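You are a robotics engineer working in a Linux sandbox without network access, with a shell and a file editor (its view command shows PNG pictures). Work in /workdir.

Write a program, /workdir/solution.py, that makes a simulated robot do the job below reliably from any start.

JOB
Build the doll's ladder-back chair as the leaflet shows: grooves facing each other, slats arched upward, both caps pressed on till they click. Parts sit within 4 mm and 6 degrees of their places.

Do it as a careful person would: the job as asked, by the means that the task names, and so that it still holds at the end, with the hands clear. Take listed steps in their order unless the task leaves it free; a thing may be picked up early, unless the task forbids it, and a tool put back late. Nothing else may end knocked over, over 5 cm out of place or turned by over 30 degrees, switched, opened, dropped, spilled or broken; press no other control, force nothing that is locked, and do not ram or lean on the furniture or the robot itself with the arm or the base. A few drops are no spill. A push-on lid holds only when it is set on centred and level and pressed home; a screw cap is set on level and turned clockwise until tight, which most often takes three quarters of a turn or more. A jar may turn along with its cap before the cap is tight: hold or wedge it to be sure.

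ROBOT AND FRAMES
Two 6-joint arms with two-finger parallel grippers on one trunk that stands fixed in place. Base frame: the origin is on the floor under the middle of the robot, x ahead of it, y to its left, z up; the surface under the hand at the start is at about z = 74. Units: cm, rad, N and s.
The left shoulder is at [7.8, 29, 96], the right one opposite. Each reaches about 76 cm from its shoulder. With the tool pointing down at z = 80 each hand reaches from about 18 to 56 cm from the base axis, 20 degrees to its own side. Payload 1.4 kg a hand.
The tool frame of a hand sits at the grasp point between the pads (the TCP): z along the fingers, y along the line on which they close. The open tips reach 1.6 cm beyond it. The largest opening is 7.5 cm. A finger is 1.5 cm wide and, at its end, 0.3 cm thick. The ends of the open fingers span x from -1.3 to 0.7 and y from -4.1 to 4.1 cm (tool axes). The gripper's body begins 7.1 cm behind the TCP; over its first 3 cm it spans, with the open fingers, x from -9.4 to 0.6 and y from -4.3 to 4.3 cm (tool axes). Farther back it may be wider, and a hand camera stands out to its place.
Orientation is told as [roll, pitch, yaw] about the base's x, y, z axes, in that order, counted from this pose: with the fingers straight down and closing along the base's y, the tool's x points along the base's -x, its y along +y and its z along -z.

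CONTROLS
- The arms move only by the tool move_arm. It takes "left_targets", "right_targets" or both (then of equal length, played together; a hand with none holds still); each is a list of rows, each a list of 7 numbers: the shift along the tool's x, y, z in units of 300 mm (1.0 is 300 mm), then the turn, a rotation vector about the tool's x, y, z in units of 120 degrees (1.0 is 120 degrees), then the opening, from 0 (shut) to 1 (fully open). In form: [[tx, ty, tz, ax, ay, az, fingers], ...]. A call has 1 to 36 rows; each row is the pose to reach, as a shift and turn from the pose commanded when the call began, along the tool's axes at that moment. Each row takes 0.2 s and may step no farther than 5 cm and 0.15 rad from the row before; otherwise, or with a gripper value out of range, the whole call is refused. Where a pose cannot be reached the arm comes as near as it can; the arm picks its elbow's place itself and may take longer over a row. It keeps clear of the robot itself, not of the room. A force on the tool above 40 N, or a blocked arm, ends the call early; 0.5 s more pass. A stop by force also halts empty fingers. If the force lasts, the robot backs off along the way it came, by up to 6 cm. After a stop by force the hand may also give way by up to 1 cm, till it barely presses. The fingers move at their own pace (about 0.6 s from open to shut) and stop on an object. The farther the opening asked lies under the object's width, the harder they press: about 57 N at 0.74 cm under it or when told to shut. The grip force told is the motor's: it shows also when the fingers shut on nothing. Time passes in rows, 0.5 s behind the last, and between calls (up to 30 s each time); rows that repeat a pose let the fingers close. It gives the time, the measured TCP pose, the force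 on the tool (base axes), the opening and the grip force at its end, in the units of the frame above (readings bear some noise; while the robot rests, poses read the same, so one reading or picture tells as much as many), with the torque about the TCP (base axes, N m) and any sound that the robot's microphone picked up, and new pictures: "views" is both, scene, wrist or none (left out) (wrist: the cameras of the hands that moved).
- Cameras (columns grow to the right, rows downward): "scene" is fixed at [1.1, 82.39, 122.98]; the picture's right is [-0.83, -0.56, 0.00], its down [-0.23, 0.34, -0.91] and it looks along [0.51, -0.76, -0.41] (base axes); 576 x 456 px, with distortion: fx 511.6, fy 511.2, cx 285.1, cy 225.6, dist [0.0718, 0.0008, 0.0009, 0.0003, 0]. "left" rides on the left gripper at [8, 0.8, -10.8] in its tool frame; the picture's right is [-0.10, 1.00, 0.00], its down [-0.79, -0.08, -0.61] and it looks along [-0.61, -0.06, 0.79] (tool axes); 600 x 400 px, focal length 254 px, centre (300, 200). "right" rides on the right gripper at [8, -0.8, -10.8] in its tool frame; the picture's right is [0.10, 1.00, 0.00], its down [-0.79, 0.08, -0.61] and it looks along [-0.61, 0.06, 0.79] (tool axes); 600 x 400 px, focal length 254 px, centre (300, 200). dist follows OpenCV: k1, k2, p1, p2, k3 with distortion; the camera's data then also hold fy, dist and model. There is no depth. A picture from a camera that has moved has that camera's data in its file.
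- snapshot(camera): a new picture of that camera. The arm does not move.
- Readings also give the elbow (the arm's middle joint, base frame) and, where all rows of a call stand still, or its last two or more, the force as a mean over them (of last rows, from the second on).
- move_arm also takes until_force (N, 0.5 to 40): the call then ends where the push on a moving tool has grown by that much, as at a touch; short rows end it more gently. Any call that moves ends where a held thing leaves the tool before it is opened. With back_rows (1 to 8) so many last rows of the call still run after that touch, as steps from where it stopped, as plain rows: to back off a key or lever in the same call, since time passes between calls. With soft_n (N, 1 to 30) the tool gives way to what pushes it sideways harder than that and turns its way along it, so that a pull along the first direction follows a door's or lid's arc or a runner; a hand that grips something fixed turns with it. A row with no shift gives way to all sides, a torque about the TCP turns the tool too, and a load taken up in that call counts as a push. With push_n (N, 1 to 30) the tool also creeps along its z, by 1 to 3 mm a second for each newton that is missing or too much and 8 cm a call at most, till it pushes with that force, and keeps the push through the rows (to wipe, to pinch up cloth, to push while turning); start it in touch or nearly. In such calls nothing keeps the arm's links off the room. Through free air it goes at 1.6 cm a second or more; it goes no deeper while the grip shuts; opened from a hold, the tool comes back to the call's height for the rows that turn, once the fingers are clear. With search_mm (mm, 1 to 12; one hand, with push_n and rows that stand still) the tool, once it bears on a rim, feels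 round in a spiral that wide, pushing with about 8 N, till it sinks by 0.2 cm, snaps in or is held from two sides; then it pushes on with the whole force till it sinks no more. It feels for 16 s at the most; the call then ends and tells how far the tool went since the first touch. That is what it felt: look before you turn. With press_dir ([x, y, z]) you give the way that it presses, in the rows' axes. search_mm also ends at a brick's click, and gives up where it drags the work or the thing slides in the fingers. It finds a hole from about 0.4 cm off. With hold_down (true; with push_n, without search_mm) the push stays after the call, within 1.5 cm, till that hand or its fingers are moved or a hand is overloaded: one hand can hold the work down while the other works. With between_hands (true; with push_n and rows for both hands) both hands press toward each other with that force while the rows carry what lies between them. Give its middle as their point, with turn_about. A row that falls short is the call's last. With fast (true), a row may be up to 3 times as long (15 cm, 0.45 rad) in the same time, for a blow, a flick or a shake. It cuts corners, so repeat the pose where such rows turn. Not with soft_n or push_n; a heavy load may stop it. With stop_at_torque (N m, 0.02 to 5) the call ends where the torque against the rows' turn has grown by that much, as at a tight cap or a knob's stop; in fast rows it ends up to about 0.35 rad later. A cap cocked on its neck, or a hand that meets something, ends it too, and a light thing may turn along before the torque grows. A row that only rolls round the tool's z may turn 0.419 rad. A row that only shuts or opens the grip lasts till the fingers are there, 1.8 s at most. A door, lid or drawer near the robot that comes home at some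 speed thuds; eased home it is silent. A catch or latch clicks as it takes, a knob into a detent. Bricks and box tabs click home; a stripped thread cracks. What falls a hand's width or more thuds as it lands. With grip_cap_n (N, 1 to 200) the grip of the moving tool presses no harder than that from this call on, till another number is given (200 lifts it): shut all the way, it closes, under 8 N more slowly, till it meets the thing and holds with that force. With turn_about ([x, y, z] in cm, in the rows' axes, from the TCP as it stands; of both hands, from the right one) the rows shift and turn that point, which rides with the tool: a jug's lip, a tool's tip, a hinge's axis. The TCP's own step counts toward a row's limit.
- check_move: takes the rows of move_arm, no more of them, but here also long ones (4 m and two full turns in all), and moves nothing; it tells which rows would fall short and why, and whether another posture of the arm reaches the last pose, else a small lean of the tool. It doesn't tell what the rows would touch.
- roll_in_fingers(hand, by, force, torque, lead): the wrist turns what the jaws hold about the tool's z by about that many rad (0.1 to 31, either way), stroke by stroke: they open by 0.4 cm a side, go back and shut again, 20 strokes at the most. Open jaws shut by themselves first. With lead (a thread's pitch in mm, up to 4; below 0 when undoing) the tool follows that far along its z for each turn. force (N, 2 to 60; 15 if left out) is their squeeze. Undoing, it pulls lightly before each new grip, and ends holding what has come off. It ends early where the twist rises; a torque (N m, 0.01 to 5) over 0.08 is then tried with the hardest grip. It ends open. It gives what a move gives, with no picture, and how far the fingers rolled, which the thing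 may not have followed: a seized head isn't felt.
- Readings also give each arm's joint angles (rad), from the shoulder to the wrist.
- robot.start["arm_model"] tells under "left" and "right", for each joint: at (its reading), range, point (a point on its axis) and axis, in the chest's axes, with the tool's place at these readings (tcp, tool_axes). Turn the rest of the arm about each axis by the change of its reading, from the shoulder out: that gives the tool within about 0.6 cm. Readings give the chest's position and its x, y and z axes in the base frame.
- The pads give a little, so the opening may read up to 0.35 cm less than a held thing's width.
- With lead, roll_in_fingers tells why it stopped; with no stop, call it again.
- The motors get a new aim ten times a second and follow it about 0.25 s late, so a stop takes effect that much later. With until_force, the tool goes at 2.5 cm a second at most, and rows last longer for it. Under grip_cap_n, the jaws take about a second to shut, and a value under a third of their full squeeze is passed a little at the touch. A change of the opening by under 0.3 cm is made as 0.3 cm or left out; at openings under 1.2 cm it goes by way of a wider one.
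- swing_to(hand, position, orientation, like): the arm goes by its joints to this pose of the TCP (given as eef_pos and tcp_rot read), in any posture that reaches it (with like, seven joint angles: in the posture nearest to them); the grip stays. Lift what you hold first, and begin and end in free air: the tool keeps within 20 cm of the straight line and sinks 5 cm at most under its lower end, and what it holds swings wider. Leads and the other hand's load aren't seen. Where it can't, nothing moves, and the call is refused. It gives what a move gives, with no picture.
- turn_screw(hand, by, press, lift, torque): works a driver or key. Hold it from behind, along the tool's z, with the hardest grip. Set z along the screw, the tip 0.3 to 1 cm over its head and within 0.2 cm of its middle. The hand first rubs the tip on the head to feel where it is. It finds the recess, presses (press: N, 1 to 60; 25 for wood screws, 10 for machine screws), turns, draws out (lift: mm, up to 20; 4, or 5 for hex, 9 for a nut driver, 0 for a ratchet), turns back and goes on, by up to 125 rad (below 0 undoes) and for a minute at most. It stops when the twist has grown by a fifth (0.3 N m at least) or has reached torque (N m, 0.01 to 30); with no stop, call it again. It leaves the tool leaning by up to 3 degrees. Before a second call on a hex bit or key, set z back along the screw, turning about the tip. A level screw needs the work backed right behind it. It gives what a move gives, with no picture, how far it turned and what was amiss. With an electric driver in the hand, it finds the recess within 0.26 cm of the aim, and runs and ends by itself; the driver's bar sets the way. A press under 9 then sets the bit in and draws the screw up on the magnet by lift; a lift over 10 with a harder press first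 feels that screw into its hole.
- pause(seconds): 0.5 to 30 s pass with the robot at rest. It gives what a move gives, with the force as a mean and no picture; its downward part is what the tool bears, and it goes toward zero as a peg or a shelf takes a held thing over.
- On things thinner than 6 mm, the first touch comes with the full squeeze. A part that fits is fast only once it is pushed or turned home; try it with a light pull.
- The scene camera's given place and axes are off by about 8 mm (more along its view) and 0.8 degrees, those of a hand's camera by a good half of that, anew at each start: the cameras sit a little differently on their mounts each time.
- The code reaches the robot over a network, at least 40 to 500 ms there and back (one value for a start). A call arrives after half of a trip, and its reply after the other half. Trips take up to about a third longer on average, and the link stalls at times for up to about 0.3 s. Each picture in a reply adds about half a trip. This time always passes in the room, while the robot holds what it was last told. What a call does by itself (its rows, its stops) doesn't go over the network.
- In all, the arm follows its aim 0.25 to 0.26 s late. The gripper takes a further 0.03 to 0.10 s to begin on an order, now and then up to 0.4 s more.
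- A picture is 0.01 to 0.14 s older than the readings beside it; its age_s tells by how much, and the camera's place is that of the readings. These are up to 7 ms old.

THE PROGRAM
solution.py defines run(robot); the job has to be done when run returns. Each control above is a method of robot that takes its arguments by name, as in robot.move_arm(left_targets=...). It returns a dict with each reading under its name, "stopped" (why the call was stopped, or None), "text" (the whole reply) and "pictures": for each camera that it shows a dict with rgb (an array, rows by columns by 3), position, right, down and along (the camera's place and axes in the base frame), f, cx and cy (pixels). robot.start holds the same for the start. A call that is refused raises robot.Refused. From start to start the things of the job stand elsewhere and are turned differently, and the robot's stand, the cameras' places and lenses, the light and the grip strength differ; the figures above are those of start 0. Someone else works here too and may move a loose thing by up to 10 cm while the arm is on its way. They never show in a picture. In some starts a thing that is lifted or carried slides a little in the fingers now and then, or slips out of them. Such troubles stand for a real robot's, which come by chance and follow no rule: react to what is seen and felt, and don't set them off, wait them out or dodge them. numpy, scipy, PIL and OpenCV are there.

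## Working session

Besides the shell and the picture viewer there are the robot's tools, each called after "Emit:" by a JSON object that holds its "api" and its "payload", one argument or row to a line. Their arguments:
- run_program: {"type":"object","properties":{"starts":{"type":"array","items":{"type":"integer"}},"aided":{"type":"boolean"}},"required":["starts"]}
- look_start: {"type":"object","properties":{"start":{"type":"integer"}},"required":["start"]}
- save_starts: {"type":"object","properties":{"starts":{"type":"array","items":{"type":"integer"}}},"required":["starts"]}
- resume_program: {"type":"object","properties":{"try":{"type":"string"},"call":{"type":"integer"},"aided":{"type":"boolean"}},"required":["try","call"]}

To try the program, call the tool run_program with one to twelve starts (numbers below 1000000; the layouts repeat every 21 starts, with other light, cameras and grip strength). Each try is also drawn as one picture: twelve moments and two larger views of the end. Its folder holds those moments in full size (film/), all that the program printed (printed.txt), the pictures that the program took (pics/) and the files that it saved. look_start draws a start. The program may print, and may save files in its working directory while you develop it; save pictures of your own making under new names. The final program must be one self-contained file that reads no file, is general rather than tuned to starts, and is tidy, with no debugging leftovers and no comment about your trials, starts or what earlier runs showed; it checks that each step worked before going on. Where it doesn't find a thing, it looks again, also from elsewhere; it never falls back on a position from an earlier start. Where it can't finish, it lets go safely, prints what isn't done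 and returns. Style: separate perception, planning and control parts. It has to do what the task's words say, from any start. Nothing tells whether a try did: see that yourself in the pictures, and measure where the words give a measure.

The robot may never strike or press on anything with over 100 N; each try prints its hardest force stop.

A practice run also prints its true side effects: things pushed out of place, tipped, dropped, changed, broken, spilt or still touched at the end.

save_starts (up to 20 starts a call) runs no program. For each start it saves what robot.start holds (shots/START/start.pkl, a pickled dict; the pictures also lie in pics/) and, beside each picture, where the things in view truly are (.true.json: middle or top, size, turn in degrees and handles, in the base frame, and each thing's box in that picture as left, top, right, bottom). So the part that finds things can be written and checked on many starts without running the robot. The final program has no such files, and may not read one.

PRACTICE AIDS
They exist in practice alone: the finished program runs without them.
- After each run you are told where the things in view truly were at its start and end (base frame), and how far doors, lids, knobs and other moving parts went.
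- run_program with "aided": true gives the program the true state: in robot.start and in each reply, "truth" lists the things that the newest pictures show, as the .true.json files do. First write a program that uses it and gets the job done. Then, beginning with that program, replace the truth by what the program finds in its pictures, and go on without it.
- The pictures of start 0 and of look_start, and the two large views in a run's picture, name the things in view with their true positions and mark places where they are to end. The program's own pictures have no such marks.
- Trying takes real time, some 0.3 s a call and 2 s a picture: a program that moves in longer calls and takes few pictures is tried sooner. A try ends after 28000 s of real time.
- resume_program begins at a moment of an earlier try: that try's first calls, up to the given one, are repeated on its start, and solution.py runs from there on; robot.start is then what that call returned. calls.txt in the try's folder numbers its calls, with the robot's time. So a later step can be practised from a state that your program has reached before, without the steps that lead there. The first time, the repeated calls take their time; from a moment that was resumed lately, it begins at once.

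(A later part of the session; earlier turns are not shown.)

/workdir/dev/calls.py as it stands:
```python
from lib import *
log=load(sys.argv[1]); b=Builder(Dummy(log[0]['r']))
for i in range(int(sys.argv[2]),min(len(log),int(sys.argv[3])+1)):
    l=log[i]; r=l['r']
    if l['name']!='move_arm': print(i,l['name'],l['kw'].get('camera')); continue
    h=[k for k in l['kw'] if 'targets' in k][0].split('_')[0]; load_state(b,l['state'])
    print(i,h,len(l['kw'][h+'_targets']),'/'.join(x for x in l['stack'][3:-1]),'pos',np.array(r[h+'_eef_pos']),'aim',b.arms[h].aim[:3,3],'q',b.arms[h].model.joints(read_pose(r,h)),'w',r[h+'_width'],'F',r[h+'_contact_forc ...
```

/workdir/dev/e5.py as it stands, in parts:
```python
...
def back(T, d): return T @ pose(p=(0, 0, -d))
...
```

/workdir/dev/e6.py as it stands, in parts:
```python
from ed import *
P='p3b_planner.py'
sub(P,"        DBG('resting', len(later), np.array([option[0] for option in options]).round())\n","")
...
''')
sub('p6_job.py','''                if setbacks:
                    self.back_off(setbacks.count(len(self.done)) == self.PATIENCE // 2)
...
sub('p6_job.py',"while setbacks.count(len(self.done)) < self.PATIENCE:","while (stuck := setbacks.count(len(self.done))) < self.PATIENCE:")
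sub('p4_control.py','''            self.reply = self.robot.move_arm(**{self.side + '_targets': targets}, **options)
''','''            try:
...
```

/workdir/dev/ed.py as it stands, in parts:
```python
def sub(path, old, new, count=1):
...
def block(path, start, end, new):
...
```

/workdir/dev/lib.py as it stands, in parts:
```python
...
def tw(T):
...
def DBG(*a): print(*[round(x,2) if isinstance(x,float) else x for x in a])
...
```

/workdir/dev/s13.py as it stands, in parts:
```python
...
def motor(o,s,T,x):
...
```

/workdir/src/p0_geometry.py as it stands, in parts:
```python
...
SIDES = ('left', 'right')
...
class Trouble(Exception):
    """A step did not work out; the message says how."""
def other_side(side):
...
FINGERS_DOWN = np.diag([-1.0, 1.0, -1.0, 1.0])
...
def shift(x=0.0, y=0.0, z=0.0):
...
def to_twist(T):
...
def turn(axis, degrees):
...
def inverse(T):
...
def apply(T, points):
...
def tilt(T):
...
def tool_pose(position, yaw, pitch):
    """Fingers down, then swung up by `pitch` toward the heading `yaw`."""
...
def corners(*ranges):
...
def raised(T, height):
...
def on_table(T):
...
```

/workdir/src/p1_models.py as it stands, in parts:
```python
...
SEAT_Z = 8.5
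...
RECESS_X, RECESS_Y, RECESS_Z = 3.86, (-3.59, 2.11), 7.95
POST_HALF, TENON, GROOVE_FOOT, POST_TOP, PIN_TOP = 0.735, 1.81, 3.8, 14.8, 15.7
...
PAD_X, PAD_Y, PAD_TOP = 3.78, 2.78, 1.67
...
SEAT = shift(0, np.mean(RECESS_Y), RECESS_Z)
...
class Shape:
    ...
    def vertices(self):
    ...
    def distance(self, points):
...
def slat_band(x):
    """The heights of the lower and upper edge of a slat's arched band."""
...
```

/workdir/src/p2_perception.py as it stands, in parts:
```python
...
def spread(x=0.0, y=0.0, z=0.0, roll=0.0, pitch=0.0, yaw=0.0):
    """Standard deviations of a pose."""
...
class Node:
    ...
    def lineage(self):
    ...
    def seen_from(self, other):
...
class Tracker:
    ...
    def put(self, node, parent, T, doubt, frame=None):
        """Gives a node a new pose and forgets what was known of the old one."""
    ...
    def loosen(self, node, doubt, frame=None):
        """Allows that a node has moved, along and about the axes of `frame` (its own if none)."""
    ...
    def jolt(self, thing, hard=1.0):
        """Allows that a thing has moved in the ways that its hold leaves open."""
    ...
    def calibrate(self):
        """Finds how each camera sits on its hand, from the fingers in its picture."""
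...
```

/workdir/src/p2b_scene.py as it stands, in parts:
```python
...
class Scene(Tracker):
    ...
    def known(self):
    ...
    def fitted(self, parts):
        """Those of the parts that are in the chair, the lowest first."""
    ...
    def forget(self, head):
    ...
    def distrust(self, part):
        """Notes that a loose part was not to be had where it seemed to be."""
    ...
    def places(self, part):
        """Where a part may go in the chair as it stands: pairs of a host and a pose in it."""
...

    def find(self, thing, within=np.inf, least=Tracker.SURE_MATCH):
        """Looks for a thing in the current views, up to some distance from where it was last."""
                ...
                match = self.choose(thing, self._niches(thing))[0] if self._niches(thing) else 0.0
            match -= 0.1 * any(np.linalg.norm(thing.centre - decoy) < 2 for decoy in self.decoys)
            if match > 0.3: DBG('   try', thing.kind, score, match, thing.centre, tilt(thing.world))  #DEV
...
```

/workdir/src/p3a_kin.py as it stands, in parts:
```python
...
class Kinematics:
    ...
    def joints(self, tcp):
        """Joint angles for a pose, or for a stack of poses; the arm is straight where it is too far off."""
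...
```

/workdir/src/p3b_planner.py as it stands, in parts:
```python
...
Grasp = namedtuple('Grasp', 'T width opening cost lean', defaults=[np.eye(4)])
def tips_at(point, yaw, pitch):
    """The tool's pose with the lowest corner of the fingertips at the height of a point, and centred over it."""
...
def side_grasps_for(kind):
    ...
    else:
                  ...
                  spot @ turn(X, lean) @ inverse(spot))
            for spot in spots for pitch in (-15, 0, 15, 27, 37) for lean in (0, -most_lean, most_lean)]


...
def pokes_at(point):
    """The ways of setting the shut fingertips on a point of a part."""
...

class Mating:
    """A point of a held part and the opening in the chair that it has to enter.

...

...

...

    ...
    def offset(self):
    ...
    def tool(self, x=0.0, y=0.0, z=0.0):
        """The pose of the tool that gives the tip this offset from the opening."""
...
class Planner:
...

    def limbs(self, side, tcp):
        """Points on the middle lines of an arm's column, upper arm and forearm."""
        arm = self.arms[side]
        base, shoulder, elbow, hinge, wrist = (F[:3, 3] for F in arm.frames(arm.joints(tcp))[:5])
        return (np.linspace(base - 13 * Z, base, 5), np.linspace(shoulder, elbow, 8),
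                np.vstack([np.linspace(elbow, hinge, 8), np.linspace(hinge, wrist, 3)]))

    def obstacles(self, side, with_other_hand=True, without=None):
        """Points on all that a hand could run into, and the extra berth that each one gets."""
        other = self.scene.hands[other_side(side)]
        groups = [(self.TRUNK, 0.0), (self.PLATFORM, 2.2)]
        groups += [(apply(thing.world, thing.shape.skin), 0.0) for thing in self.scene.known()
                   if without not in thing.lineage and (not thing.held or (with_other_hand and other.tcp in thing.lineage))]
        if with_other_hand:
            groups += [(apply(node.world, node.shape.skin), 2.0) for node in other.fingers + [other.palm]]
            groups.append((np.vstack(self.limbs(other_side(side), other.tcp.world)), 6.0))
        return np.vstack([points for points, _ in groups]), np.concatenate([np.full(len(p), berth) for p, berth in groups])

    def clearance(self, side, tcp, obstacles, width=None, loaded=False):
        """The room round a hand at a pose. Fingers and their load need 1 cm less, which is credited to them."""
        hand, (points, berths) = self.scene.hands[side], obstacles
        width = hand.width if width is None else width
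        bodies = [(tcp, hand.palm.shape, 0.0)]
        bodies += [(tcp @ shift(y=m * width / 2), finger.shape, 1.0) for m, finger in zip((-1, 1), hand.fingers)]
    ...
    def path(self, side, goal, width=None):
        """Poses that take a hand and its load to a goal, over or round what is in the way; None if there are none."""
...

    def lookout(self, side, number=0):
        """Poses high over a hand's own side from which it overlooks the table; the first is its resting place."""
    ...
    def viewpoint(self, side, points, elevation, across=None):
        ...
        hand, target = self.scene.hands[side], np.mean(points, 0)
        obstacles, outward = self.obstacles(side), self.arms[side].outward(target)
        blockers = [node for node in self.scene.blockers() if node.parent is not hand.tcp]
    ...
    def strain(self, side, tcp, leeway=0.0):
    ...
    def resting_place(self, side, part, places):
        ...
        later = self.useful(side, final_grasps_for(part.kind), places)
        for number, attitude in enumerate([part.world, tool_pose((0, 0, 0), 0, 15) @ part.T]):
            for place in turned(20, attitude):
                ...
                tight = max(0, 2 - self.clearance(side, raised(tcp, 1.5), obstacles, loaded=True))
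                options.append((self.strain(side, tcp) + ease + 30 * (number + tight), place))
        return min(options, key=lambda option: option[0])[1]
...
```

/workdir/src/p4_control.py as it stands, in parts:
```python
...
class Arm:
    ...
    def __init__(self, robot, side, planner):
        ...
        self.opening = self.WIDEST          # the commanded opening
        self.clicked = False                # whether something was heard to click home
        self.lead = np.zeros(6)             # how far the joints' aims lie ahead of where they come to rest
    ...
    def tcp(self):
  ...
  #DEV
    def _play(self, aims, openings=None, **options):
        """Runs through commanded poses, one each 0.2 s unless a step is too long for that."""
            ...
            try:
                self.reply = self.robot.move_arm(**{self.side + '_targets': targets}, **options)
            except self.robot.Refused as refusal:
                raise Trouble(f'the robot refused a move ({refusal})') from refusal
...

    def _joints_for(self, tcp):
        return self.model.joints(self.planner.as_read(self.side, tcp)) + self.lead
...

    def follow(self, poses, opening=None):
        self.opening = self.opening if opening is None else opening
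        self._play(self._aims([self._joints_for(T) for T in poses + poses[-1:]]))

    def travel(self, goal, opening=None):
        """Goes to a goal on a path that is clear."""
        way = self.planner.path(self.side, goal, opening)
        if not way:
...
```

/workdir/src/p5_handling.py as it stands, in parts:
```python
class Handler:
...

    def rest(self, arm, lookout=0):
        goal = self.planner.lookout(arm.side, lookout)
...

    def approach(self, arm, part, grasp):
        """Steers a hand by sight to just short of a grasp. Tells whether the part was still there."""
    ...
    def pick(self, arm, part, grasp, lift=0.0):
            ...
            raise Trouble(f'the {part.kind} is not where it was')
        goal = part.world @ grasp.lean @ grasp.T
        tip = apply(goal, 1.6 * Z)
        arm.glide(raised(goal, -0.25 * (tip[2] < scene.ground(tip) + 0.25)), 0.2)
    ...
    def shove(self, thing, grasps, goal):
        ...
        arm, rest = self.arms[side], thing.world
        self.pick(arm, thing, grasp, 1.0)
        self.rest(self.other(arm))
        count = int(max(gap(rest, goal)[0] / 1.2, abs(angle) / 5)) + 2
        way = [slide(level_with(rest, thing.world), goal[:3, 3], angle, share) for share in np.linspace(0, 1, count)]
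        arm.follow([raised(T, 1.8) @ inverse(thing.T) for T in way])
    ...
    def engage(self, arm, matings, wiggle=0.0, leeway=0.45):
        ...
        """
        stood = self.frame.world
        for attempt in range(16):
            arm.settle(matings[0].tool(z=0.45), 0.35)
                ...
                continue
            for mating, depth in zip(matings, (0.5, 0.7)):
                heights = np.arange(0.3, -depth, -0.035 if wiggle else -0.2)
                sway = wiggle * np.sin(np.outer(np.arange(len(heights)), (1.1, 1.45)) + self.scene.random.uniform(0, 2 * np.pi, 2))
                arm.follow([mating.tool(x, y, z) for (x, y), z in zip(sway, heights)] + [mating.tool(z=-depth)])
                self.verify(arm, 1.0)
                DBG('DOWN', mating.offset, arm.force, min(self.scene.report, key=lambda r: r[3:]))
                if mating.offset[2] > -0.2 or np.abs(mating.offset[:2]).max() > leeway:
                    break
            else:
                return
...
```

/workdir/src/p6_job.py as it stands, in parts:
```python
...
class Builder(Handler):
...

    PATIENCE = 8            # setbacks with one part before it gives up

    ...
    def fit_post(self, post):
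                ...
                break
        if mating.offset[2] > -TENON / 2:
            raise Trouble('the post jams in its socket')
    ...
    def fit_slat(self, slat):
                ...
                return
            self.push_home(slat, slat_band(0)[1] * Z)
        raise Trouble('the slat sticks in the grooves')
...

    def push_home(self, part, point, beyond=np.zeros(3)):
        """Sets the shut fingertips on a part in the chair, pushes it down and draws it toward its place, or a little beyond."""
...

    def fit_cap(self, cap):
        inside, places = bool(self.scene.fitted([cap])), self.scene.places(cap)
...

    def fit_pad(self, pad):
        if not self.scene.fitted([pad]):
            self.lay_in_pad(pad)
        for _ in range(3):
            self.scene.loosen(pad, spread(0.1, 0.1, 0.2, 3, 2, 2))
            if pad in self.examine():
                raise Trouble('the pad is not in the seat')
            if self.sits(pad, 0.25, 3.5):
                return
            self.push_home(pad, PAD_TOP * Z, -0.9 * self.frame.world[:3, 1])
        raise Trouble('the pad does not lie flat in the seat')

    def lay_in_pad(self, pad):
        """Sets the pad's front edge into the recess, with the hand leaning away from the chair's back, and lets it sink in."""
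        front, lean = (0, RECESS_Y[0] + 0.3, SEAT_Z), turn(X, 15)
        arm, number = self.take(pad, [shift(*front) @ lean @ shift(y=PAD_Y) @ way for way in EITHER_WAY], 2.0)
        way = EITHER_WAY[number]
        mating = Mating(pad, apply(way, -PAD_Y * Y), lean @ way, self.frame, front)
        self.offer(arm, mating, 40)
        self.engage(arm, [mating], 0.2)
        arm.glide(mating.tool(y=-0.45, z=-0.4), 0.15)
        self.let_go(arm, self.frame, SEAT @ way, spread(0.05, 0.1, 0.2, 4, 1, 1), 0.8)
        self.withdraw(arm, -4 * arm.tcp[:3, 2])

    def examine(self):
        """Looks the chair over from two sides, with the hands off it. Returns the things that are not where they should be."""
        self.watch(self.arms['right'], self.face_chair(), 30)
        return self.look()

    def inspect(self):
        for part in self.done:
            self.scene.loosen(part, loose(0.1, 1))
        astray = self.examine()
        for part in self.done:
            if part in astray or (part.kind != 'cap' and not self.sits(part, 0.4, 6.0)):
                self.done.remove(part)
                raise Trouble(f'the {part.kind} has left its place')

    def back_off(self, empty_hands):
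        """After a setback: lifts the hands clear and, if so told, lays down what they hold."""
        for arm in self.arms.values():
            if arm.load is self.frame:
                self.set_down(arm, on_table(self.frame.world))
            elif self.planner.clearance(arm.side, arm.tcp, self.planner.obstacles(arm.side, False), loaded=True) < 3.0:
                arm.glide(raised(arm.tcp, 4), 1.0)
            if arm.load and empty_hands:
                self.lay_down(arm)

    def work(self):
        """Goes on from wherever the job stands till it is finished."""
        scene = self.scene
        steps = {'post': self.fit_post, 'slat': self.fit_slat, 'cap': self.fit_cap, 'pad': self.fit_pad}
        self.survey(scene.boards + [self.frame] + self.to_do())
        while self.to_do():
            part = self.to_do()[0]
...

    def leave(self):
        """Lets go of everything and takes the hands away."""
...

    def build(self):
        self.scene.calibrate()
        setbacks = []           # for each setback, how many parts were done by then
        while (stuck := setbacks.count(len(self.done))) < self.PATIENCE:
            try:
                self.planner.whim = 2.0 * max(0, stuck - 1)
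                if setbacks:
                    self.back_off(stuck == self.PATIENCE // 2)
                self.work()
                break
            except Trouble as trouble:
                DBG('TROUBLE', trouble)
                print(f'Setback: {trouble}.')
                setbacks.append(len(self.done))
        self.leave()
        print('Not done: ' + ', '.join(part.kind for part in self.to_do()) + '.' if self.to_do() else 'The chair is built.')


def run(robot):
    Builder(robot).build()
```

```bash
cd /workdir/dev; cat toy.py | head -150; cat s11.py; cat cl.sh brief.sh; ls /workdir/runs | tail -14
```

```text
"""offline smoke test: ray-cast pictures and toy physics.  toy.py start[:event,event] ...   event = drop<n> | move<n> (n-th grip)"""
from lib import *
import lib, traceback
from fake import truth_of
COL={'frame':(205,140,90),'post':(190,120,72),'slat':(190,120,72),'cap':(170,102,60),'pad':(190,190,200),'board':(200,182,145),'finger':(60,60,60),'palm':(50,50,50)}
PL={}
def render(nodes,C,rng):
    v,u=np.mgrid[:400,:600]; d=np.stack([(u-299.5)/254,(v-199.5)/254,np.ones(u.shape)],-1); dw=d@C[:3,:3].T
    t=(74-C[2,3])/np.minimum(dw[...,2],-1e-6); x=C[0,3]+t*dw[...,0]; on=(x>23)&(x<100)
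    depth=np.where(on,t,1e4); im=np.where(on[...,None],(205,162,112),(110,105,100)).astype(np.float32)
    for n in nodes:
        T=inverse(C)@n.world; I=inverse(T)
        for s in n.shape.solids:
            P=apply(T,s)
            if P[:,2].max()<1: continue
            if P[:,2].min()>.5: px=P[:,:2]/P[:,2:]*254+(300,200); a=np.maximum(px.min(0).astype(int)-1,0); b=np.minimum(px.max(0).astype(int)+2,(600,400))
            elif n.kind=='palm': continue
            else: a,b=(0,0),(600,400)
            if b[0]<=a[0] or b[1]<=a[1]: continue
            if id(s) not in PL: PL[id(s)]=(s,np.unique(ConvexHull(s).equations.round(5),axis=0))
            pl=PL[id(s)][1]; w=np.s_[a[1]:b[1],a[0]:b[0]]; rate=d[w]@(pl[:,:3]@I[:3,:3]).T+1e-12; hit=-(pl[:,:3]@I[:3,3]+pl[:,3])/rate
            e=np.where(rate<0,hit,-np.inf); k=e.argmax(-1); e=e.max(-1); m=(e<np.where(rate>0,hit,np.inf).min(-1))&(e>.5)&(e<depth[w])
            sh=.62+.38*(pl[:,:3]@n.world[:3,:3].T@unit((-.45,.3,.85))); depth[w][m]=e[m]; im[w][m]=sh[k[m]][:,None]*COL[n.kind]
    edge=np.abs(cv2.Laplacian(np.minimum(depth,120).astype(np.float32),-1))>.3; im[edge]*=.93
    return (cv2.GaussianBlur(im,(0,0),.7)+rng.normal(0,1.5,im.shape)).clip(0,255).astype(np.uint8)
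class Toy:
    Refused=ValueError
    def __init__(s,n,events):
        s.start=st=pickle.load(open(f'../shots/{n%21}/start.pkl','rb')); s.w=w=Scene(st); th=truth_of(n%21); s.rng=np.random.default_rng(n); s.events=events; s.grips=s.calls=s.pics=0; s.since=0; s.snapped=[]; s.stuck=None
        get=lambda k: sorted([t for t in th if k in t['name']],key=lambda t:-t['centre'][1])
        for k,things in (('frame',[w.frame]),('pad',[w.pad]),('cap',w.caps),('board',w.boards)):
            for x,t in zip(things,get(k)): w.put(x,None,shift(*t['centre'][:2],t['foot_top_z'][0])@turn(Z,t['yaw']),spread())
        for x in w.posts+w.slats: x.known=True
        for x in w.caps:
            if not x.known or x.position[1]>46: w.put(x,None,shift(29.2,46.8,74)@turn(Z,s.rng.uniform(0,360))@patterns_for('cap')[0].rests[1],spread())
        s.aim={h:w.hands[h].read.T for h in SIDES}; s.r=dict(st); s.r['stopped']=None; st['stopped']=None
        for h in SIDES: w.hands[h].bias.T=from_twist(s.rng.normal(size=6)*loose(.2,1.5))
        st['pictures']={h:s.picture(h) for h in SIDES}
    def picture(s,h):
        H=s.w.hands[h]; C=H.read.T@H.mount
        return dict(rgb=render(s.w.blockers(),H.camera.world,s.rng),position=C[:3,3],right=C[:3,0],down=C[:3,1],along=C[:3,2],f=254,cx=300,cy=200)
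    def snapshot(s,camera): s.pics+=1; return dict(pictures={camera:s.picture(camera)},text='taken',stopped=None)
    def place(s,x):
        w=s.w
        if x.kind=='frame' or (x.kind!='post' and len(w.fitted(w.posts))<2): return
        for host,T in sorted(w.places(x),key=lambda p:gap(p[0].world@p[1],x.world)[1]):
            D=inverse(host.world@T)@x.world
            if np.hypot(*D[:2,3])<(1 if D[2,3]>0 else 6) and -6<D[2,3]<{'post':1.7,'slat':11,'cap':.9,'pad':1.4}[x.kind] and gap(D,np.eye(4))[1]<25: return host,T,D
    def fall(s,x,scatter):
        w=s.w; c=x.centre+s.rng.normal(0,scatter,3); low=x.vertices[:,2].min()-w.ground(x.centre)
        if x.kind=='frame': T=on_table(x.world)
        elif low<.6 and not scatter and x.kind=='cap': T=raised(x.world,-low)
        else:
            for _ in range(200):
                p=patterns_for(x.kind)[0]; T=shift(*c[:2],w.ground(c))@turn(Z,s.rng.uniform(0,360))@p.rests[s.rng.integers(len(p.rests))]; pts=apply(T,x.shape.skin)
                if pts[:,0].min()>25 and all(o.shape.distance(apply(inverse(o.world),pts)).min()>-.1 for o in w.things if o is not x): break
                c=c+s.rng.normal(0,1,3)
        w.put(x,None,T,spread())
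    def move_arm(s,**kw):
        w=s.w; h=[h for h in SIDES if h+'_targets' in kw][0]; H=w.hands[h]; rows=np.array(kw[h+'_targets']); assert len(rows)<=36; T0=last=s.aim[h]; s.calls+=1; s.since+=1; text=''; stopped=None
        for row in rows:
            T=T0@from_twist(row[:6]*np.repeat([30,np.radians(120)],3)); d,a=gap(last,T); assert d<5 and a<8.59 and 0<=row[6]<=1,(d,a,row); last=s.aim[h]=H.read.T=T
            load=next((x for x in w.things if x.parent is H.tcp),None); want=row[6]*7.5
            if load:
                p=s.place(load)
                if p and p[2][2,3]<0:
                    H.read.T=p[0].world@p[1]@inverse(load.seen_from(H.read))
                    if load.kind=='cap' and p[2][2,3]<-1.8 and load not in s.snapped: s.snapped.append(load); text='heard: snap'
                if want>H.width+.2:
                    w.put(load,p[0],raised(p[1],3*(f'stick{s.grips}' in s.events)),spread()) if p else s.fall(load,0); H.open_to(want)
                    if f'stick{s.grips}' in s.events: s.stuck=(load,p[1])
                elif f'drop{s.grips}' in s.events and s.since>=2:
                    s.fall(load,3); H.open_to(0); stopped='the held thing left the tool'; DBG('  toy dropped',load.kind,load.centre); break
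            else:
                if want<H.width and want==0 and d==0:
                    g=corners(np.arange(-1,.61,.2),np.arange(-H.width/2-.6,H.width/2+.6,.02),np.arange(.2,1.6,.1))
                    for x in w.things[:9]:
                        y=g[x.shape.distance(apply(inverse(x.seen_from(H.tcp)),g))<0,1] if np.linalg.norm(x.centre-H.tcp.position)<12 else []
                        if len(y):
                            w.put(x,H.tcp,shift(y=-(y.max()+y.min())/2)@x.seen_from(H.tcp),spread()); want=y.max()-y.min()-.05; s.grips+=1; s.since=0; break
                H.open_to(want)
                if s.stuck and np.linalg.norm(apply(H.tcp.world,1.6*Z)-apply(s.stuck[0].world,3.3*Z))<.8: s.stuck[0].T=s.stuck[1]; s.stuck=None
        if f'move{s.grips}' in s.events and s.since==4: w.frame.T=shift(*s.rng.uniform((3,-4),(7,4)))@w.frame.T@turn(Z,s.rng.uniform(-30,30)); DBG('  toy moved frame')
        s.r=dict(s.r,text=text,stopped=stopped); T=H.read.T; s.r[h+'_eef_pos']=T[:3,3]; s.r[h+'_tcp_rot']=Rotation.from_matrix((T@FINGERS_DOWN)[:3,:3]).as_euler('xyz'); s.r[h+'_width']=H.width
        return s.r
if __name__=='__main__':
    for a in sys.argv[1:]:
        n,_,ev=a.partition(':'); R=Toy(int(n),ev.split(',')); f=open(f'../tmp/toy_{n}.txt','w'); t=time.time()
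        DBG=lib.DBG=lambda *a: print('[%d]'%R.calls,*[round(x,2) if isinstance(x,float) else x for x in a],file=f,flush=True)
        try: run(R)
        except Exception: print(traceback.format_exc()[-900:])
        print(a,'cpu %.0f calls %d pics %d'%(time.time()-t,R.calls,R.pics),'in chair:',len(R.w.family(R.w.frame))-1,'snapped',len(R.snapped),flush=True)
from lib import *
import re
out=[]
for f in sorted(sum((glob.glob(f'../runs/{a}*/log.pkl') for a in sys.argv[1:]),[])):
    log=pickle.load(open(f,'rb')); b=Builder(Dummy(log[0]['r'])); pl=b.planner
    for i,l in enumerate(log):
        if l['name']!='move_arm': continue
        r=l['r']; h=[h for h in SIDES if h+'_targets' in l['kw']][0]
        m=re.search(r'out of reach.*',r['text']); lean=re.search(r'the \w+ \w+( \w+)? leant.*',r['text'])
        out.append(dict(run=f.split('/')[2],i=i,h=h,T={s:read_pose(r,s) for s in SIDES},w={s:r[s+'_width'] for s in SIDES},msg=m and m.group(0),lean=lean and lean.group(0),stack=l['stack'],rows=l['kw'][h+'_targets'],aim0=next((log[j]['state']['arms'][h][0] for j in range(i-1,-1,-1) if log[j]['state']),None),arms=pl.arms,mount={s:b.scene.hands[s].mount for s in SIDES}))
pickle.dump(out,open('../tmp/poses.pkl','wb'))
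last=None
for o in out:
    if o['msg'] or o['lean']:
        if last!=(o['run'],o['i']-1): print(o['run'],o['i'],o['h'],len(o['rows']),'/'.join(o['stack'][3:-1]),o['T']['left'][:3,3].round(),o['T']['right'][:3,3].round(),re.sub(r'.*can: |the arm would |short by ','',o['msg'] or '')[:70],o['lean'] or '')
        last=(o['run'],o['i'])
#!/bin/bash
python calls.py "$@" | awk '/snapshot/{printf " %s%s",$1,substr($3,1,1); next}{print ""; gsub(/ +/," "); gsub(/\[ /,"["); gsub(/ \]/,"]"); gsub(/fit_[a-z]*\/|take\/|\/follow|thread_slat\//,""); printf "%s",$0}'; echo
#!/bin/bash
# brief.sh run [from] : compact log
for r in "$@"; do echo "=== $r"; cut -c1-190 /workdir/runs/$r/dbg.txt | grep -v '   try' | grep -v -E 'approach|hover|offer|DOWN|find board|\] +stopped|press|surprise|\] grip|seat|slid|^ |^\[4\] find (cap|pad)|\] (post|slat|cap|pad) (left|right)' | sed -E 's/( [a-z]{2}[LR][0-9]{2})+ ?[a-zLR0-9]*$//; s/; the commanded.*//; s/\(the readings.*//' | cut -c1-130; done
014_start0
014_start5
015_start21
015_start22
015_start23
015_start24
015_start25
015_start26
015_start27
015_start28
015_start29
015_start30
015_start31
015_start32
```

```bash
cd /workdir/dev; export OMP_NUM_THREADS=1 OPENBLAS_NUM_THREADS=1; python s11.py 015 | cut -c1-220 | head -60; cat lib.py; ls
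```

```text
015_start21 212 right 7 fit_slat/thread_slat/offer/watch/travel/follow [ 40.   1. 101.] [ 30. -11.  92.] row 3 (row 3: meet the other arm; 1.6 cm and 0.087 rad) 
015_start22 126 right 12 fit_post/offer/watch/travel/follow [41. -3. 95.] [ 27. -13.  92.] row 9 (row 9: meet the other arm; 0.4 cm and 0.017 rad) 
015_start23 222 right 2 fit_post/let_go/open [22.  7. 90.] [38.  6. 91.] row 1 (row 1: the arm can't take that pose from this posture; 0.0 cm a 
015_start23 238 right 11 survey/search/reach/follow [ 30.  16. 103.] [ 30. -19. 101.]  the right upper arm leant on something, up to 8 N
015_start24 289 left 9 fit_post/withdraw/glide [40. -1. 92.] [ 25. -10.  88.] row 3 (row 3: meet the other arm; 0.4 cm and 0.0 rad) 
015_start25 110 left 9 fit_post/withdraw/glide [41. -2. 91.] [ 25. -10.  89.] row 3 (row 3: meet the other arm; 1.2 cm and 0.0 rad) 
015_start26 701 left 10 fit_slat/thread_slat/offer/reach/follow [ 40.   2. 102.] [29. -9. 92.] row 9 (row 9: meet the other arm; 0.5 cm and 0.035 rad) 
015_start27 118 right 12 fit_post/offer/watch/travel/follow [40.  1. 93.] [ 34. -11.  88.]  the right forearm leant on something, up to 12 N
015_start27 122 left 9 fit_post/offer/settle [40.  1. 92.] [ 34. -11.  87.]  the right forearm leant on something, up to 14 N
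015_start27 125 left 9 fit_post/engage/settle [40.  1. 92.] [ 34. -11.  87.]  the right forearm leant on something, up to 14 N
015_start27 128 left 10 fit_post/engage/settle [40.  1. 92.] [ 34. -11.  87.]  the right forearm leant on something, up to 14 N
015_start27 131 left 10 fit_post/engage/settle [40.  1. 92.] [ 34. -11.  87.]  the right forearm leant on something, up to 14 N
015_start27 134 left 10 fit_post/engage/settle [40.  0. 92.] [ 34. -11.  87.]  the right forearm leant on something, up to 15 N
015_start27 137 left 10 fit_post/engage/settle [40.  0. 92.] [ 34. -11.  87.]  the right forearm leant on something, up to 15 N
015_start27 140 left 10 fit_post/engage/settle [40.  0. 92.] [ 34. -11.  87.]  the right forearm leant on something, up to 15 N
015_start27 143 left 10 fit_post/engage/settle [40.  0. 92.] [ 34. -11.  87.]  the right forearm leant on something, up to 15 N
015_start27 146 left 10 fit_post/engage/settle [40.  0. 92.] [ 34. -11.  87.]  the right forearm leant on something, up to 15 N
015_start27 149 left 10 fit_post/engage/settle [40.  0. 92.] [ 34. -11.  87.]  the right forearm leant on something, up to 15 N
015_start27 152 left 10 fit_post/engage/settle [40.  0. 92.] [ 34. -11.  87.]  the right forearm leant on something, up to 15 N
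015_start27 155 left 10 fit_post/engage/settle [40.  0. 92.] [ 34. -11.  87.]  the right forearm leant on something, up to 15 N
015_start27 158 left 10 fit_post/engage/settle [40.  0. 92.] [ 34. -11.  87.]  the right forearm leant on something, up to 15 N
015_start27 161 left 10 fit_post/engage/settle [40.  0. 92.] [ 34. -11.  87.]  the right forearm leant on something, up to 15 N
015_start27 164 left 10 fit_post/engage/settle [40.  0. 92.] [ 34. -11.  87.]  the right forearm leant on something, up to 15 N
015_start27 167 left 10 fit_post/engage/settle [40. -0. 92.] [ 34. -11.  88.]  the right forearm leant on something, up to 15 N
015_start27 170 left 10 fit_post/engage/settle [40. -0. 92.] [ 34. -11.  88.]  the right forearm leant on something, up to 15 N
015_start27 173 left 6 glide [40. -0. 92.] [ 34. -11.  88.] row 1 (row 1: meet the other arm; 0.9 cm and 0.035 rad) the right forearm leant on something, up to 15 N
015_start28 212 right 7 fit_slat/thread_slat/offer/watch/travel/follow [ 41.   0. 102.] [ 31. -12.  93.] row 3 (row 3: meet the other arm; 0.6 cm and 0.035 rad) 
015_start29 54 right 8 fit_post/engage/settle [26. 11. 85.] [39.  6. 93.] row 1 (row 1: meet the other arm; 0.5 cm and 0.017 rad) 
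015_start29 56 left 15 survey/search/reach/follow [27. 11. 85.] [39.  6. 97.] row 1 (row 1: meet the other arm; 0.3 cm and 0.017 rad) 
015_start29 148 right 12 fit_post/offer/watch/travel/follow [40.  2. 92.] [ 33. -12.  86.]  the right forearm leant on something, up to 13 N
015_start30 169 right 7 fit_slat/face_chair/reach/follow [ 40.   1. 101.] [ 33. -12.  94.] row 3 (row 3: meet the other arm; 1.0 cm and 0.052 rad) 
015_start30 215 right 7 fit_slat/face_chair/reach/follow [ 41.   2. 100.] [ 32. -12.  94.] row 3 (row 3: meet the other arm; 1.4 cm and 0.07 rad) 
015_start31 511 right 8 fit_slat/thread_slat/offer/settle [32. 12. 93.] [ 40.   2. 102.] row 1 (row 1: meet the other arm; 0.4 cm and 0.035 rad) 
015_start31 522 right 8 fit_slat/thread_slat/offer/settle [32. 12. 93.] [ 39.   2. 102.] row 1 (row 1: meet the other arm; 0.6 cm and 0.035 rad) 
015_start31 534 left 10 fit_slat/thread_slat/offer/watch/travel/follow [32. 12. 93.] [ 40.   2. 102.] row 9 (row 9: meet the other arm; 0.4 cm and 0.017 rad) 
015_start31 541 right 20 fit_slat/thread_slat/offer/reach/follow [ 28.  26. 103.] [ 33. -19. 107.] row 7 (row 7: joint 4 at its end (1 is at the shoulder); 0.9 cm and 0. 
015_start32 133 right 12 fit_post/offer/watch/travel/follow [41. -3. 94.] [ 32. -14.  90.] row 9 (row 9: meet the other arm; 1.3 cm and 0.035 rad) 
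import warnings; warnings.simplefilter("ignore")
import pickle, glob, json, time, sys, os
for f in sorted(glob.glob('/workdir/src/p*.py')): exec(compile(open(f).read(),f,'exec'))
np.set_printoptions(precision=2,suppress=True,linewidth=200)
def overlay(sc,view,things=None,s=2,crop=None,blockers=None,label=''):
    im=cv2.resize(view.image[...,::-1].clip(0,255).astype(np.uint8),None,fx=s,fy=s,interpolation=cv2.INTER_CUBIC)
    for t in sc.traces([view],[t for t in sc.things if t.known] if things is None else things,blockers):
        for u in (t.pixels+.5)*s-.5: im[int(round(u[1])),int(round(u[0]))]=(0,255,0)
    if crop is not None:
        u=(view.project(np.asarray(crop[0],float))[0]*s); r=int(crop[1]*s)
        im=cv2.getRectSubPix(im,(2*r+1,2*r+1),(float(int(np.clip(u[0],r,im.shape[1]-r-1))),float(int(np.clip(u[1],r,im.shape[0]-r-1)))))
    im=np.ascontiguousarray(im[::-1,::-1])
    if label: cv2.putText(im,label,(3,14),0,.5,(255,255,0),1)
    return im
def sheet(path,ims,cols):
    ims=list(ims); h=max(i.shape[0] for i in ims); w=max(i.shape[1] for i in ims)
    ims=[cv2.copyMakeBorder(i,0,h-i.shape[0],0,w-i.shape[1],0) for i in ims]
    while len(ims)%cols: ims.append(ims[0]*0)
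    cv2.imwrite(path,np.vstack([np.hstack(ims[i:i+cols]) for i in range(0,len(ims),cols)]))
def tw(T):
    t=to_twist(T); t[3:]=np.degrees(t[3:]); return t
_src=open('/workdir/dev/wrap.py').read()
exec(_src[_src.index('def dump_state'):_src.index('class Rec')])
def DBG(*a): print(*[round(x,2) if isinstance(x,float) else x for x in a])
class Dummy:
    def __init__(s,start): s.start=start
def load(run): return pickle.load(open(glob.glob(f'/workdir/runs/{run}/log.pkl')[0],'rb'))
def at(log,i,views=True,state=None):
    """the builder as it was after call i, with the pictures that were current then"""
    b=Builder(Dummy(log[0]['r'])); load_state(b,log[i if state is None else state]['state'])
    while views and log[i]['name']=='snapshot':
        for h,p in log[i]['r']['pictures'].items():
            if h not in b.scene.views: b.scene.see(h,p)
        i-=1
    return b
b1.py
b2.py
ba.py
base.py
brief.sh
build.sh
c1.py
c2.py
c3.py
c4.py
calls.py
cl.sh
d1.py
d2.py
e1.py
e2.py
e3.py
e4.py
e5.py
e6.py
ed.py
fake.py
j1.py
k1.py
lag.py
lib.py
mont.py
plot.py
r1.py
r2.py
rec.py
rec2.py
s1.py
s10.py
s11.py
s12.py
s13.py
s14.py
s2.py
s3.py
s4.py
s5.py
s6.py
s7.py
s8.py
s9.py
show.py
t.py
t1.py
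t10.py
t11.py
t12.py
t2.py
t3.py
t4.py
t5.py
t6.py
t7.py
t8.py
t9.py
toy.py
truth.py
vis0.py
wrap.py
x_body.py
x_meet.py
x_post.py
x_survey.py
```

```bash
cd /workdir; grep -h -E 'commanded|out of reach' runs/015*/dbg.txt | cut -c1-420 | sed -E 's/^\[[0-9]+\] *//' | sed -E 's/[0-9]+(\.[0-9]+)?/N/g' | sort | uniq -c | sort -rn | head -20; cat dev/s13.py | head -40
```

```text
     33 left hand out of reach, approached as far as the arm can: row N (row N: the arm would meet the other arm; short by N cm and N rad)
     10 right hand out of reach, approached as far as the arm can: row N (row N: the arm would meet the other arm; short by N cm and N rad)
     10 left hand out of reach, approached as far as the arm can: row N (row N: the arm would meet the other arm; short by N cm and N rad) | the right forearm leant on something, up to N N
      2 right hand out of reach, approached as far as the arm can: row N (row N: joint N at its end (N is at the shoulder); short by N cm and N rad)
      1 stopped in row N (right hand): the force on the tool passed its limit at N N (the readings are from after the stop); the commanded pose is now the measured one
      1 stopped in row N (left hand): the held thing left the tool; the commanded pose is now the measured one
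      1 right hand out of reach, approached as far as the arm can: row N (row N: the arm can't take that pose from this posture; short by N cm and N rad)
      1 TROUBLE stopped in row N (right hand): the force on the tool passed its limit at N N (the readings are from after the stop); the commanded pose is now the measured one
from s12 import *
b=Builder(Dummy(load('015_start25')[0]['r']))
def motor(o,s,T,x):
    arm=o['arms'][s]; return apply(arm.frames(arm.joints(T))[4],x*X)
def dist(o,T=None,x=6.5):
    Ts=dict(o['T']); 
    if T is not None: Ts[o['h']]=T
    r=[]
    for s in SIDES:
        m=motor(o,s,Ts[s],x); t=other_side(s); H=b.scene.hands[t]; p=apply(inverse(Ts[t]),m)[None]
        P=parts(o,t,Ts[t])
        r+=[(round(min(n.shape.distance(p)[0] for n in H.fingers+[H.palm]),1),s[0]+'-palm'),(round(cdist([m],np.vstack([P['fo'],P['wr'],P['ha'],[motor(o,t,Ts[t],x)]])).min(),1),s[0]+'-arm')]
    return min(r[0::2]),min(r[1::2])
last=None; ok=[]
for o in out:
    if (o['msg'] and 'other' in o['msg']) or o['lean']:
        if last!=(o['run'],o['i']-1) and not (o['run']=='015_start27' and 122<o['i']<173):
            k=int(re.search(r'row (\d+)',o['msg']).group(1)) if o['msg'] else len(o['rows'])
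            T=o['aim0']@from_twist(np.array(o['rows'][k-1][:6])*np.repeat([30,np.radians(120)],3))
            print(o['run'][9:],o['i'],'M' if o['msg'] else 'lean','aim',*['%s %s'%x for x in dist(o,T)],'now',*['%s %s'%x for x in dist(o)])
        last=(o['run'],o['i'])
    elif not o['msg']: ok.append(dist(o))
print(np.sort([x[0][0] for x in ok])[[0,1,2,5,10,30,100,300]],np.sort([x[1][0] for x in ok])[[0,1,2,5,10,30,100,300]])
```

```bash
cd /workdir/dev; export OMP_NUM_THREADS=1 OPENBLAS_NUM_THREADS=1; cat > /tmp/e1.py <<'EOF'
import sys; sys.path.insert(0,'/workdir/dev')
from ed import *
P='p3b_planner.py'
# --- 1 wrist motor
block(P,'    def limbs(self','    def clearance(self','''    def limbs(self, side, tcp):
        """Points on the middle lines of an arm's column, its upper arm, and its forearm with the wrist's motor."""
        arm = self.arms[side]
        frames = arm.frames(arm.joints(tcp))
        base, shoulder, elbow, hinge, wrist = (F[:3, 3] for F in frames[:5])
        return (np.linspace(base - 13 * Z, base, 5), np.linspace(shoulder, elbow, 8),
                np.vstack([np.linspace(elbow, hinge, 8), np.linspace(hinge, wrist, 3), apply(frames[4], 6.5 * X)]))

    def obstacles(self, side, with_other_hand=True, without=None, rises=(0,)):
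        """Points on all that a hand could run into, and the extra berth that each one gets.

        The other hand counts at each of the heights `rises` over where it is.
        """
        other = self.scene.hands[other_side(side)]
        groups = [(self.TRUNK, 0.0), (self.PLATFORM, 2.2)]
        groups += [(apply(thing.world, thing.shape.skin), 0.0) for thing in self.scene.known()
                   if without not in thing.lineage and (not thing.held or (with_other_hand and other.tcp in thing.lineage))]
        for rise in rises if with_other_hand else ():
            groups += [(apply(raised(node.world, rise), node.shape.skin), 2.0) for node in other.fingers + [other.palm]]
            groups.append((np.vstack(self.limbs(other_side(side), raised(other.tcp.world, rise))), 6.0))
        return np.vstack([points for points, _ in groups]), np.concatenate([np.full(len(p), berth) for p, berth in groups])

''')
sub(P,"obstacles, outward = self.obstacles(side), self.arms[side].outward(target)","obstacles, outward = self.obstacles(side, rises=(-5, 0, 3)), self.arms[side].outward(target)")
sub(P,"for spot in spots for pitch in (-15, 0, 15, 27, 37) for lean","for spot in spots for pitch in (-15, 0, 15, 27, 37, 45) for lean")
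# --- 3 opening
sub(P,'''    def lookout(self, side''','''    def first_room(self, side, poses, width):
        """The number of the first of some poses at which the fingers can go to a width without touching anything."""
        obstacles, widths = self.obstacles(side), np.linspace(self.scene.hands[side].width, width, 3)
        return next((k for k, T in enumerate(poses) if all(self.clearance(side, T, obstacles, w) > 2.5 for w in widths)), len(poses) - 1)

    def lookout(self, side''')
# --- 5 resting place
sub(P,"enumerate([part.world, tool_pose((0, 0, 0), 0, 15) @ part.T])","enumerate([part.world] + [tool_pose((0, 0, 0), 0, pitch) @ part.T for pitch in (15, -20, -38)])")
sub(P,"options.append((self.strain(side, tcp) + ease + 30 * (number + tight), place))","""height = apply(place, part.shape.centre)[2] - spot[2]
                options.append((self.strain(side, tcp) + ease + 30 * (min(number, 1) + tight) + 15 * height, place))""")
# --- 6 hooks
sub(P,'''class Mating:''','''def hooks_at(point):
    """The ways of setting the rear fingertip of an open hand on a point of the seat, leaning away from the chair's back."""
    return [Grasp(shift(*point) @ turn(X, lean) @ shift(y=-3.75) @ way @ tips_at((0, 0, 0), 0, pitch), 7.2, 7.5, lean / 4 + abs(pitch - 15) / 20)
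            for lean in (15, 18, 21, 24, 28) for way in EITHER_WAY for pitch in (0, 15, 30)]


class Mating:''')

C='p4_control.py'
sub(C,"""        self.clicked = False                # whether""","""        self.adrift = False                 # whether the commanded pose is only a guess
        self.clicked = False                # whether""")
block(C,"            try:\n                self.reply = self.robot.move_arm","    def _joints_for",'''            self._call(self.robot.move_arm, **{self.side + '_targets': targets})
            self.aim, self.opening = batch[-1]
            self._check()

    def _call(self, control, **arguments):
        try:
            self.reply = control(**arguments)
        except self.robot.Refused as refusal:
            raise Trouble(f'the robot refused a move ({refusal})') from refusal
        self.scene.follow(self.reply, self.side)
        self.clicked |= bool(re.search(r'heard:.*(snap|click)', self.reply['text']))

    def _check(self):
        """Raises a trouble if the last call ended early or the load is gone."""
        fault = self.reply['stopped'] or ''
        if fault:
            self.aim, self.adrift = self.hand.read.T, True
        elif 'out of reach' in self.reply['text']:
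            fault = f'the {self.side} hand has fallen short'
            self.aim, self.adrift = self.model.tcp(self._joints_for(self.tcp)), True
        if self.load and (self.empty or 'left the tool' in fault):
            fault = f'the {self.load.kind} has slipped out'
            self.scene.forget(self.load)
        if fault:
            raise Trouble(fault)

    def anchor(self):
        """Makes the commanded pose certain again, by a swing to it. The hand has to be in free air."""
        if self.adrift:
            angles = Rotation.from_matrix((self.aim @ FINGERS_DOWN)[:3, :3]).as_euler('xyz')
            self._call(self.robot.swing_to, hand=self.side, position=self.aim[:3, 3].tolist(), orientation=angles.tolist(),
                       like=[float(angle) for angle in self.reply[self.side + '_joint angles']])
            self.adrift = False
            self._check()

''')
sub(C,"def _play(self, aims, openings=None, **options):","def _play(self, aims, openings=None):")
block(C,"    def follow(self","    def travel(self",'''    def follow(self, poses, opening=None):
        """Runs through poses. The fingers go to a new opening as soon as they have room for that."""
        poses = poses + poses[-1:]
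        change = len(poses) if opening in (None, self.opening) else min(self.planner.first_room(self.side, poses, opening) + 1, len(poses) - 1)
        self._play(self._aims([self._joints_for(T) for T in poses]), [self.opening] * change + [opening] * (len(poses) - change))

''')

H='p5_handling.py'
block(H,"    def approach(self","        goal = part.world @ grasp.lean @ grasp.T\n        tip",'''    def approach(self, arm, part, grasp, lengthwise=False):
        """Steers a hand by sight to just short of a grasp, from above or along its fingers. Tells whether the part was still there."""
        scene, T = self.scene, grasp.lean @ grasp.T
        up = -(part.world @ T)[:3, 2] if lengthwise else Z

        def short_by(distance):
            return shift(*distance * up) @ part.world @ T

        rise = 4.5 if lengthwise else part.vertices[:, 2].max() + 3.2 - short_by(0)[2, 3]
        if part.held:
            arm.travel(short_by(rise + 1), grasp.opening)
        else:
            self.reach(arm, short_by(rise + 1), grasp.opening)
            scene.jolt(part.lineage[-1])
        arm.settle(short_by(rise), up=up)
        for _ in range(5):
            if part in self.look([arm]):
                return False
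            miss = np.abs(to_twist(inverse(short_by(0.4)) @ arm.tcp)[:3])
            DBG('approach', part.kind, tw(inverse(short_by(0.4)) @ arm.tcp), *scene.report)
            if (miss < (0.22, 0.12, 0.22)).all():
                break
            arm.settle(short_by(0.4), 0.7, up)
        return True

    def pick(self, arm, part, grasp, lift=0.0):
        """Takes a part from where it rests, or out of the other hand. One that is found to lie otherwise is left for a new plan."""
        scene = self.scene
        if not self.approach(arm, part, grasp, part.held):
            if not part.held and scene.find(part, 12, scene.SURE_MATCH + 0.04):
                DBG('found otherwise', part.kind, part.centre, tilt(part.world))
                self.lift_clear(arm)
                return
            scene.distrust(part)
            raise Trouble(f'the {part.kind} is not where it was')
''')
sub(H,'''    def rest(self, arm, lookout=0):''','''    def cramped(self, arm):
        return self.planner.clearance(arm.side, arm.tcp, self.planner.obstacles(arm.side, False), loaded=True) < 3.0

    def lift_clear(self, arm):
        for _ in range(4):
            if self.cramped(arm):
                arm.glide(raised(arm.tcp, 4), 1.0)

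    def rest(self, arm, lookout=0):''')
sub(H,"""        self.pick(arm, thing, grasp, 1.0)
""","""        self.pick(arm, thing, grasp, 1.0)
        if not thing.held:
            return
""")
sub(H,"        stood = self.frame.world\n","        stood, aside = self.frame.world, np.zeros(2)\n")
sub(H,"for mating, depth in zip(matings, (0.5, 0.7)):","for mating, depth in zip(matings, (0.5 + 0.6 * wiggle, 0.7)):")
sub(H,"sway = wiggle * np.sin(","sway = aside + wiggle * np.sin(")
sub(H,"+ [mating.tool(z=-depth)])","+ [mating.tool(*aside, -depth)])")
sub(H,"""> leeway:
                    break""","""> leeway:
                    aside = np.clip(aside - 0.6 * mating.offset[:2], -wiggle, wiggle)
                    break""")

S='p2b_scene.py'
sub(S,'''    def find(self, thing''','''    def _buried(self, thing):
        """The share of a thing that would lie inside other things than those which hold it."""
        points = apply(thing.world, (thing.shape.skin + thing.shape.centre) / 2)
        others = [other for other in self.known() if other.lineage[-1] is not thing.lineage[-1]]
        return sum((other.shape.distance(apply(inverse(other.world), points)) < -0.1).mean() for other in others)

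    def find(self, thing''')
sub(S,"match -= 0.1 * any(np.linalg.norm(thing.centre - decoy) < 2 for decoy in self.decoys)","match -= 0.5 * self._buried(thing) + 0.1 * any(np.linalg.norm(thing.centre - decoy) < 2 for decoy in self.decoys)")

J='p6_job.py'
sub(J,"""        if mating.offset[2] > -TENON / 2:""","""        arm.press(post.position, (mating.tool(z=mating.offset[2]), 0 * Z))
        if mating.offset[2] > -TENON / 2:""")
sub(J,"self.push_home(slat, slat_band(0)[1] * Z)","self.push_down(slat)")
block(J,"    def push_home(self","    def fit_cap(self",'''    def push_down(self, slat):
        """Sets the shut fingertips on a slat that sticks in the grooves and pushes it down."""
        place = self.scene.places(slat)[0][1]
        slat.known = False
        choice = self.planner.transfer(slat, pokes_at(slat_band(0)[1] * Z), [self.frame.world @ place])
        slat.known = True
        if choice is None:
            raise Trouble('no hand gets at the slat')
        arm, poke = self.arms[choice[0]], choice[1]
        DBG('poke', arm.side, tw(poke.T))
        if self.approach(arm, slat, poke):
            start, depth = slat.world @ poke.T, slat.T[2, 3] - place[2, 3] + 0.3
            arm.glide(raised(start, -depth), 0.3)
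            arm.press(apply(arm.tcp, 1.6 * Z), (raised(start, -depth), -2 * Z))
            self.scene.put(slat, self.frame, place, spread(0.1, 0.1, 0.2, 3, 2, 2))
            self.withdraw(arm, (depth + 3) * Z)

''')
block(J,"    def fit_pad(self","    def examine(self",'''    def fit_pad(self, pad):
        if not self.scene.fitted([pad]):
            self.lay_in_pad(pad)
        for _ in range(4):
            self.scene.loosen(pad, spread(0.1, 0.1, 0.2, 3, 2, 2))
            if pad in self.examine():
                raise Trouble('the pad is not in the seat')
            if self.sits(pad, 0.25, 3.5):
                return
            self.nudge_pad(pad)
        raise Trouble('the pad does not lie flat in the seat')

    def lay_in_pad(self, pad):
        """Sets the pad against the front of the recess, with the hand leaning away from the chair's back, and lets it sink in."""
        front, lean = (0, RECESS_Y[0] + 0.3, SEAT_Z), turn(X, 15)
        arm, number = self.take(pad, [shift(*front) @ lean @ shift(y=PAD_Y) @ way for way in EITHER_WAY], 2.0)
        way = EITHER_WAY[number]
        mating = Mating(pad, apply(way, -PAD_Y * Y), lean @ way, self.frame, front)
        self.offer(arm, mating, 40)
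        self.engage(arm, [mating], 0.2)
        for pull in (0.65, 0.9, 1.15):
            arm.glide(mating.tool(y=-pull, z=-0.4), 0.15)
            self.observe(arm, 1.0)
            DBG('pull', pull, mating.offset, tilt(self.frame.world))
            if mating.offset[1] < -0.12 or tilt(self.frame.world) > 1.5:
                break
        self.let_go(arm, self.frame, SEAT @ way, spread(0.05, 0.1, 0.2, 4, 1, 1), 0.8)
        self.withdraw(arm, -4 * arm.tcp[:3, 2])

    def nudge_pad(self, pad):
        """Pushes the pad, with one finger, off the rim on which it has caught."""
        planner = self.planner
        underside = apply(inverse(SEAT) @ pad.seen_from(self.frame), corners((-PAD_X, PAD_X), (-PAD_Y, PAD_Y), [0]))
        outward = max((X, -X, Y, -Y), key=lambda way: np.sort(underside @ way)[2:].mean() - abs(way) @ (PAD_X, PAD_Y, 0))
        overlap = (underside @ outward).max() - abs(outward) @ (PAD_X, PAD_Y, 0)
        beside = apply(SEAT, outward * (PAD_X + 0.9, PAD_Y + 0.1, 0) + (overlap + 0.3) * outward + 1.2 * Z)
        options = [(hook.cost + planner.best_place(side, hook, [self.frame.world])[0], side, hook) for side in SIDES for hook in hooks_at(beside)]
        cost, side, hook = min(options, key=lambda option: option[0])
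        DBG('nudge', outward, float(overlap), float(cost), side, tw(hook.T))
        if cost == np.inf:
            raise Trouble('no hand gets at the pad')
        arm = self.arms[side]
        if self.approach(arm, self.frame, hook, True):
            stands = self.frame.world
            arm.glide(stands @ hook.T, 0.2)
            arm.glide(stands @ shift(*-(overlap + 1.1) * outward) @ hook.T, 0.15)
            arm.glide(stands @ shift(z=0.8) @ hook.T, 0.3)
            self.withdraw(arm, -5 * arm.tcp[:3, 2])

''')
block(J,"    def back_off(self","    def work(self",'''    def back_off(self, empty_hands):
        """Takes the hands to their resting places, the freer one first, and, if so told, lays down what they hold."""
        for arm in 2 * sorted(self.arms.values(), key=self.cramped):
            try:
                if arm.load is self.frame:
                    self.set_down(arm, on_table(self.frame.world))
                self.lift_clear(arm)
                self.rest(arm)
                arm.anchor()
                if arm.load and empty_hands:
                    self.lay_down(arm)
            except Trouble as trouble:
                DBG('TROUBLE in back_off', trouble)
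                print(f'Setback: {trouble}.')

''')
block(J,"    def leave(self","def run(robot)",'''    def build(self):
        self.scene.calibrate()
        setbacks = []           # for each setback, how many parts were done by then
        while (stuck := setbacks.count(len(self.done))) < self.PATIENCE:
            try:
                self.planner.whim = 2.0 * max(0, stuck - 1)
                self.work()
                break
            except Trouble as trouble:
                DBG('TROUBLE', trouble)
                print(f'Setback: {trouble}.')
                setbacks.append(len(self.done))
                self.back_off(setbacks.count(len(self.done)) in (self.PATIENCE // 2, self.PATIENCE))
        self.back_off(True)
        print('Not done: ' + ', '.join(part.kind for part in self.to_do()) + '.' if self.to_do() else 'The chair is built.')


''')
sub(J,"PATIENCE = 8  ","PATIENCE = 10 ")
EOF
python /tmp/e1.py; python - <<'EOF'
from lib import *
log=load('015_start21'); print([k for k in log[5]['r']], log[5]['name']); print([k for k in log[0]['r']])
for r in ('21','26','28','30'):
    log=load('015_start'+r)
    print(r,[(i,l['stack'][-4:-1]) for i,l in enumerate(log) if 'stack' in l and 'fit_pad' in l['stack'] and ('let_go' in l['stack'] or 'examine' in l['stack'] and l['name']=='snapshot')][:4])
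EOF
```

```text
['stopped', 'text', 'time_s', 'left_eef_pos', 'left_tcp_rot', 'left_contact_force', 'left_wrist_torque', 'left_width', 'left_grasp_force', 'left_joint angles', 'left_elbow', 'right_eef_pos', 'right_tcp_rot', 'right_contact_force', 'right_wrist_torque', 'right_width', 'right_grasp_force', 'right_joint angles', 'right_elbow', "left joints allow a turn about the tool's z of", 'chest position', 'chest axes', 'truth', 'pictures'] move_arm
['stopped', 'text', 'time_s', 'left_eef_pos', 'left_tcp_rot', 'left_contact_force', 'left_wrist_torque', 'left_width', 'left_grasp_force', 'left_joint angles', 'left_elbow', 'right_eef_pos', 'right_tcp_rot', 'right_contact_force', 'right_wrist_torque', 'right_width', 'right_grasp_force', 'right_joint angles', 'right_elbow', 'chest position', 'chest axes', 'truth', 'pictures', 'arm_model']
21 [(412, ['lay_in_pad', 'let_go', 'open']), (419, ['fit_pad', 'examine', 'look']), (420, ['fit_pad', 'examine', 'look'])]
26 [(854, ['lay_in_pad', 'let_go', 'open']), (861, ['fit_pad', 'examine', 'look']), (862, ['fit_pad', 'examine', 'look']), (876, ['fit_pad', 'examine', 'look'])]
28 [(465, ['lay_in_pad', 'let_go', 'open']), (471, ['fit_pad', 'examine', 'look']), (472, ['fit_pad', 'examine', 'look'])]
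30 [(350, ['lay_in_pad', 'let_go', 'open']), (357, ['fit_pad', 'examine', 'look']), (358, ['fit_pad', 'examine', 'look']), (374, ['fit_pad', 'examine', 'look'])]
```

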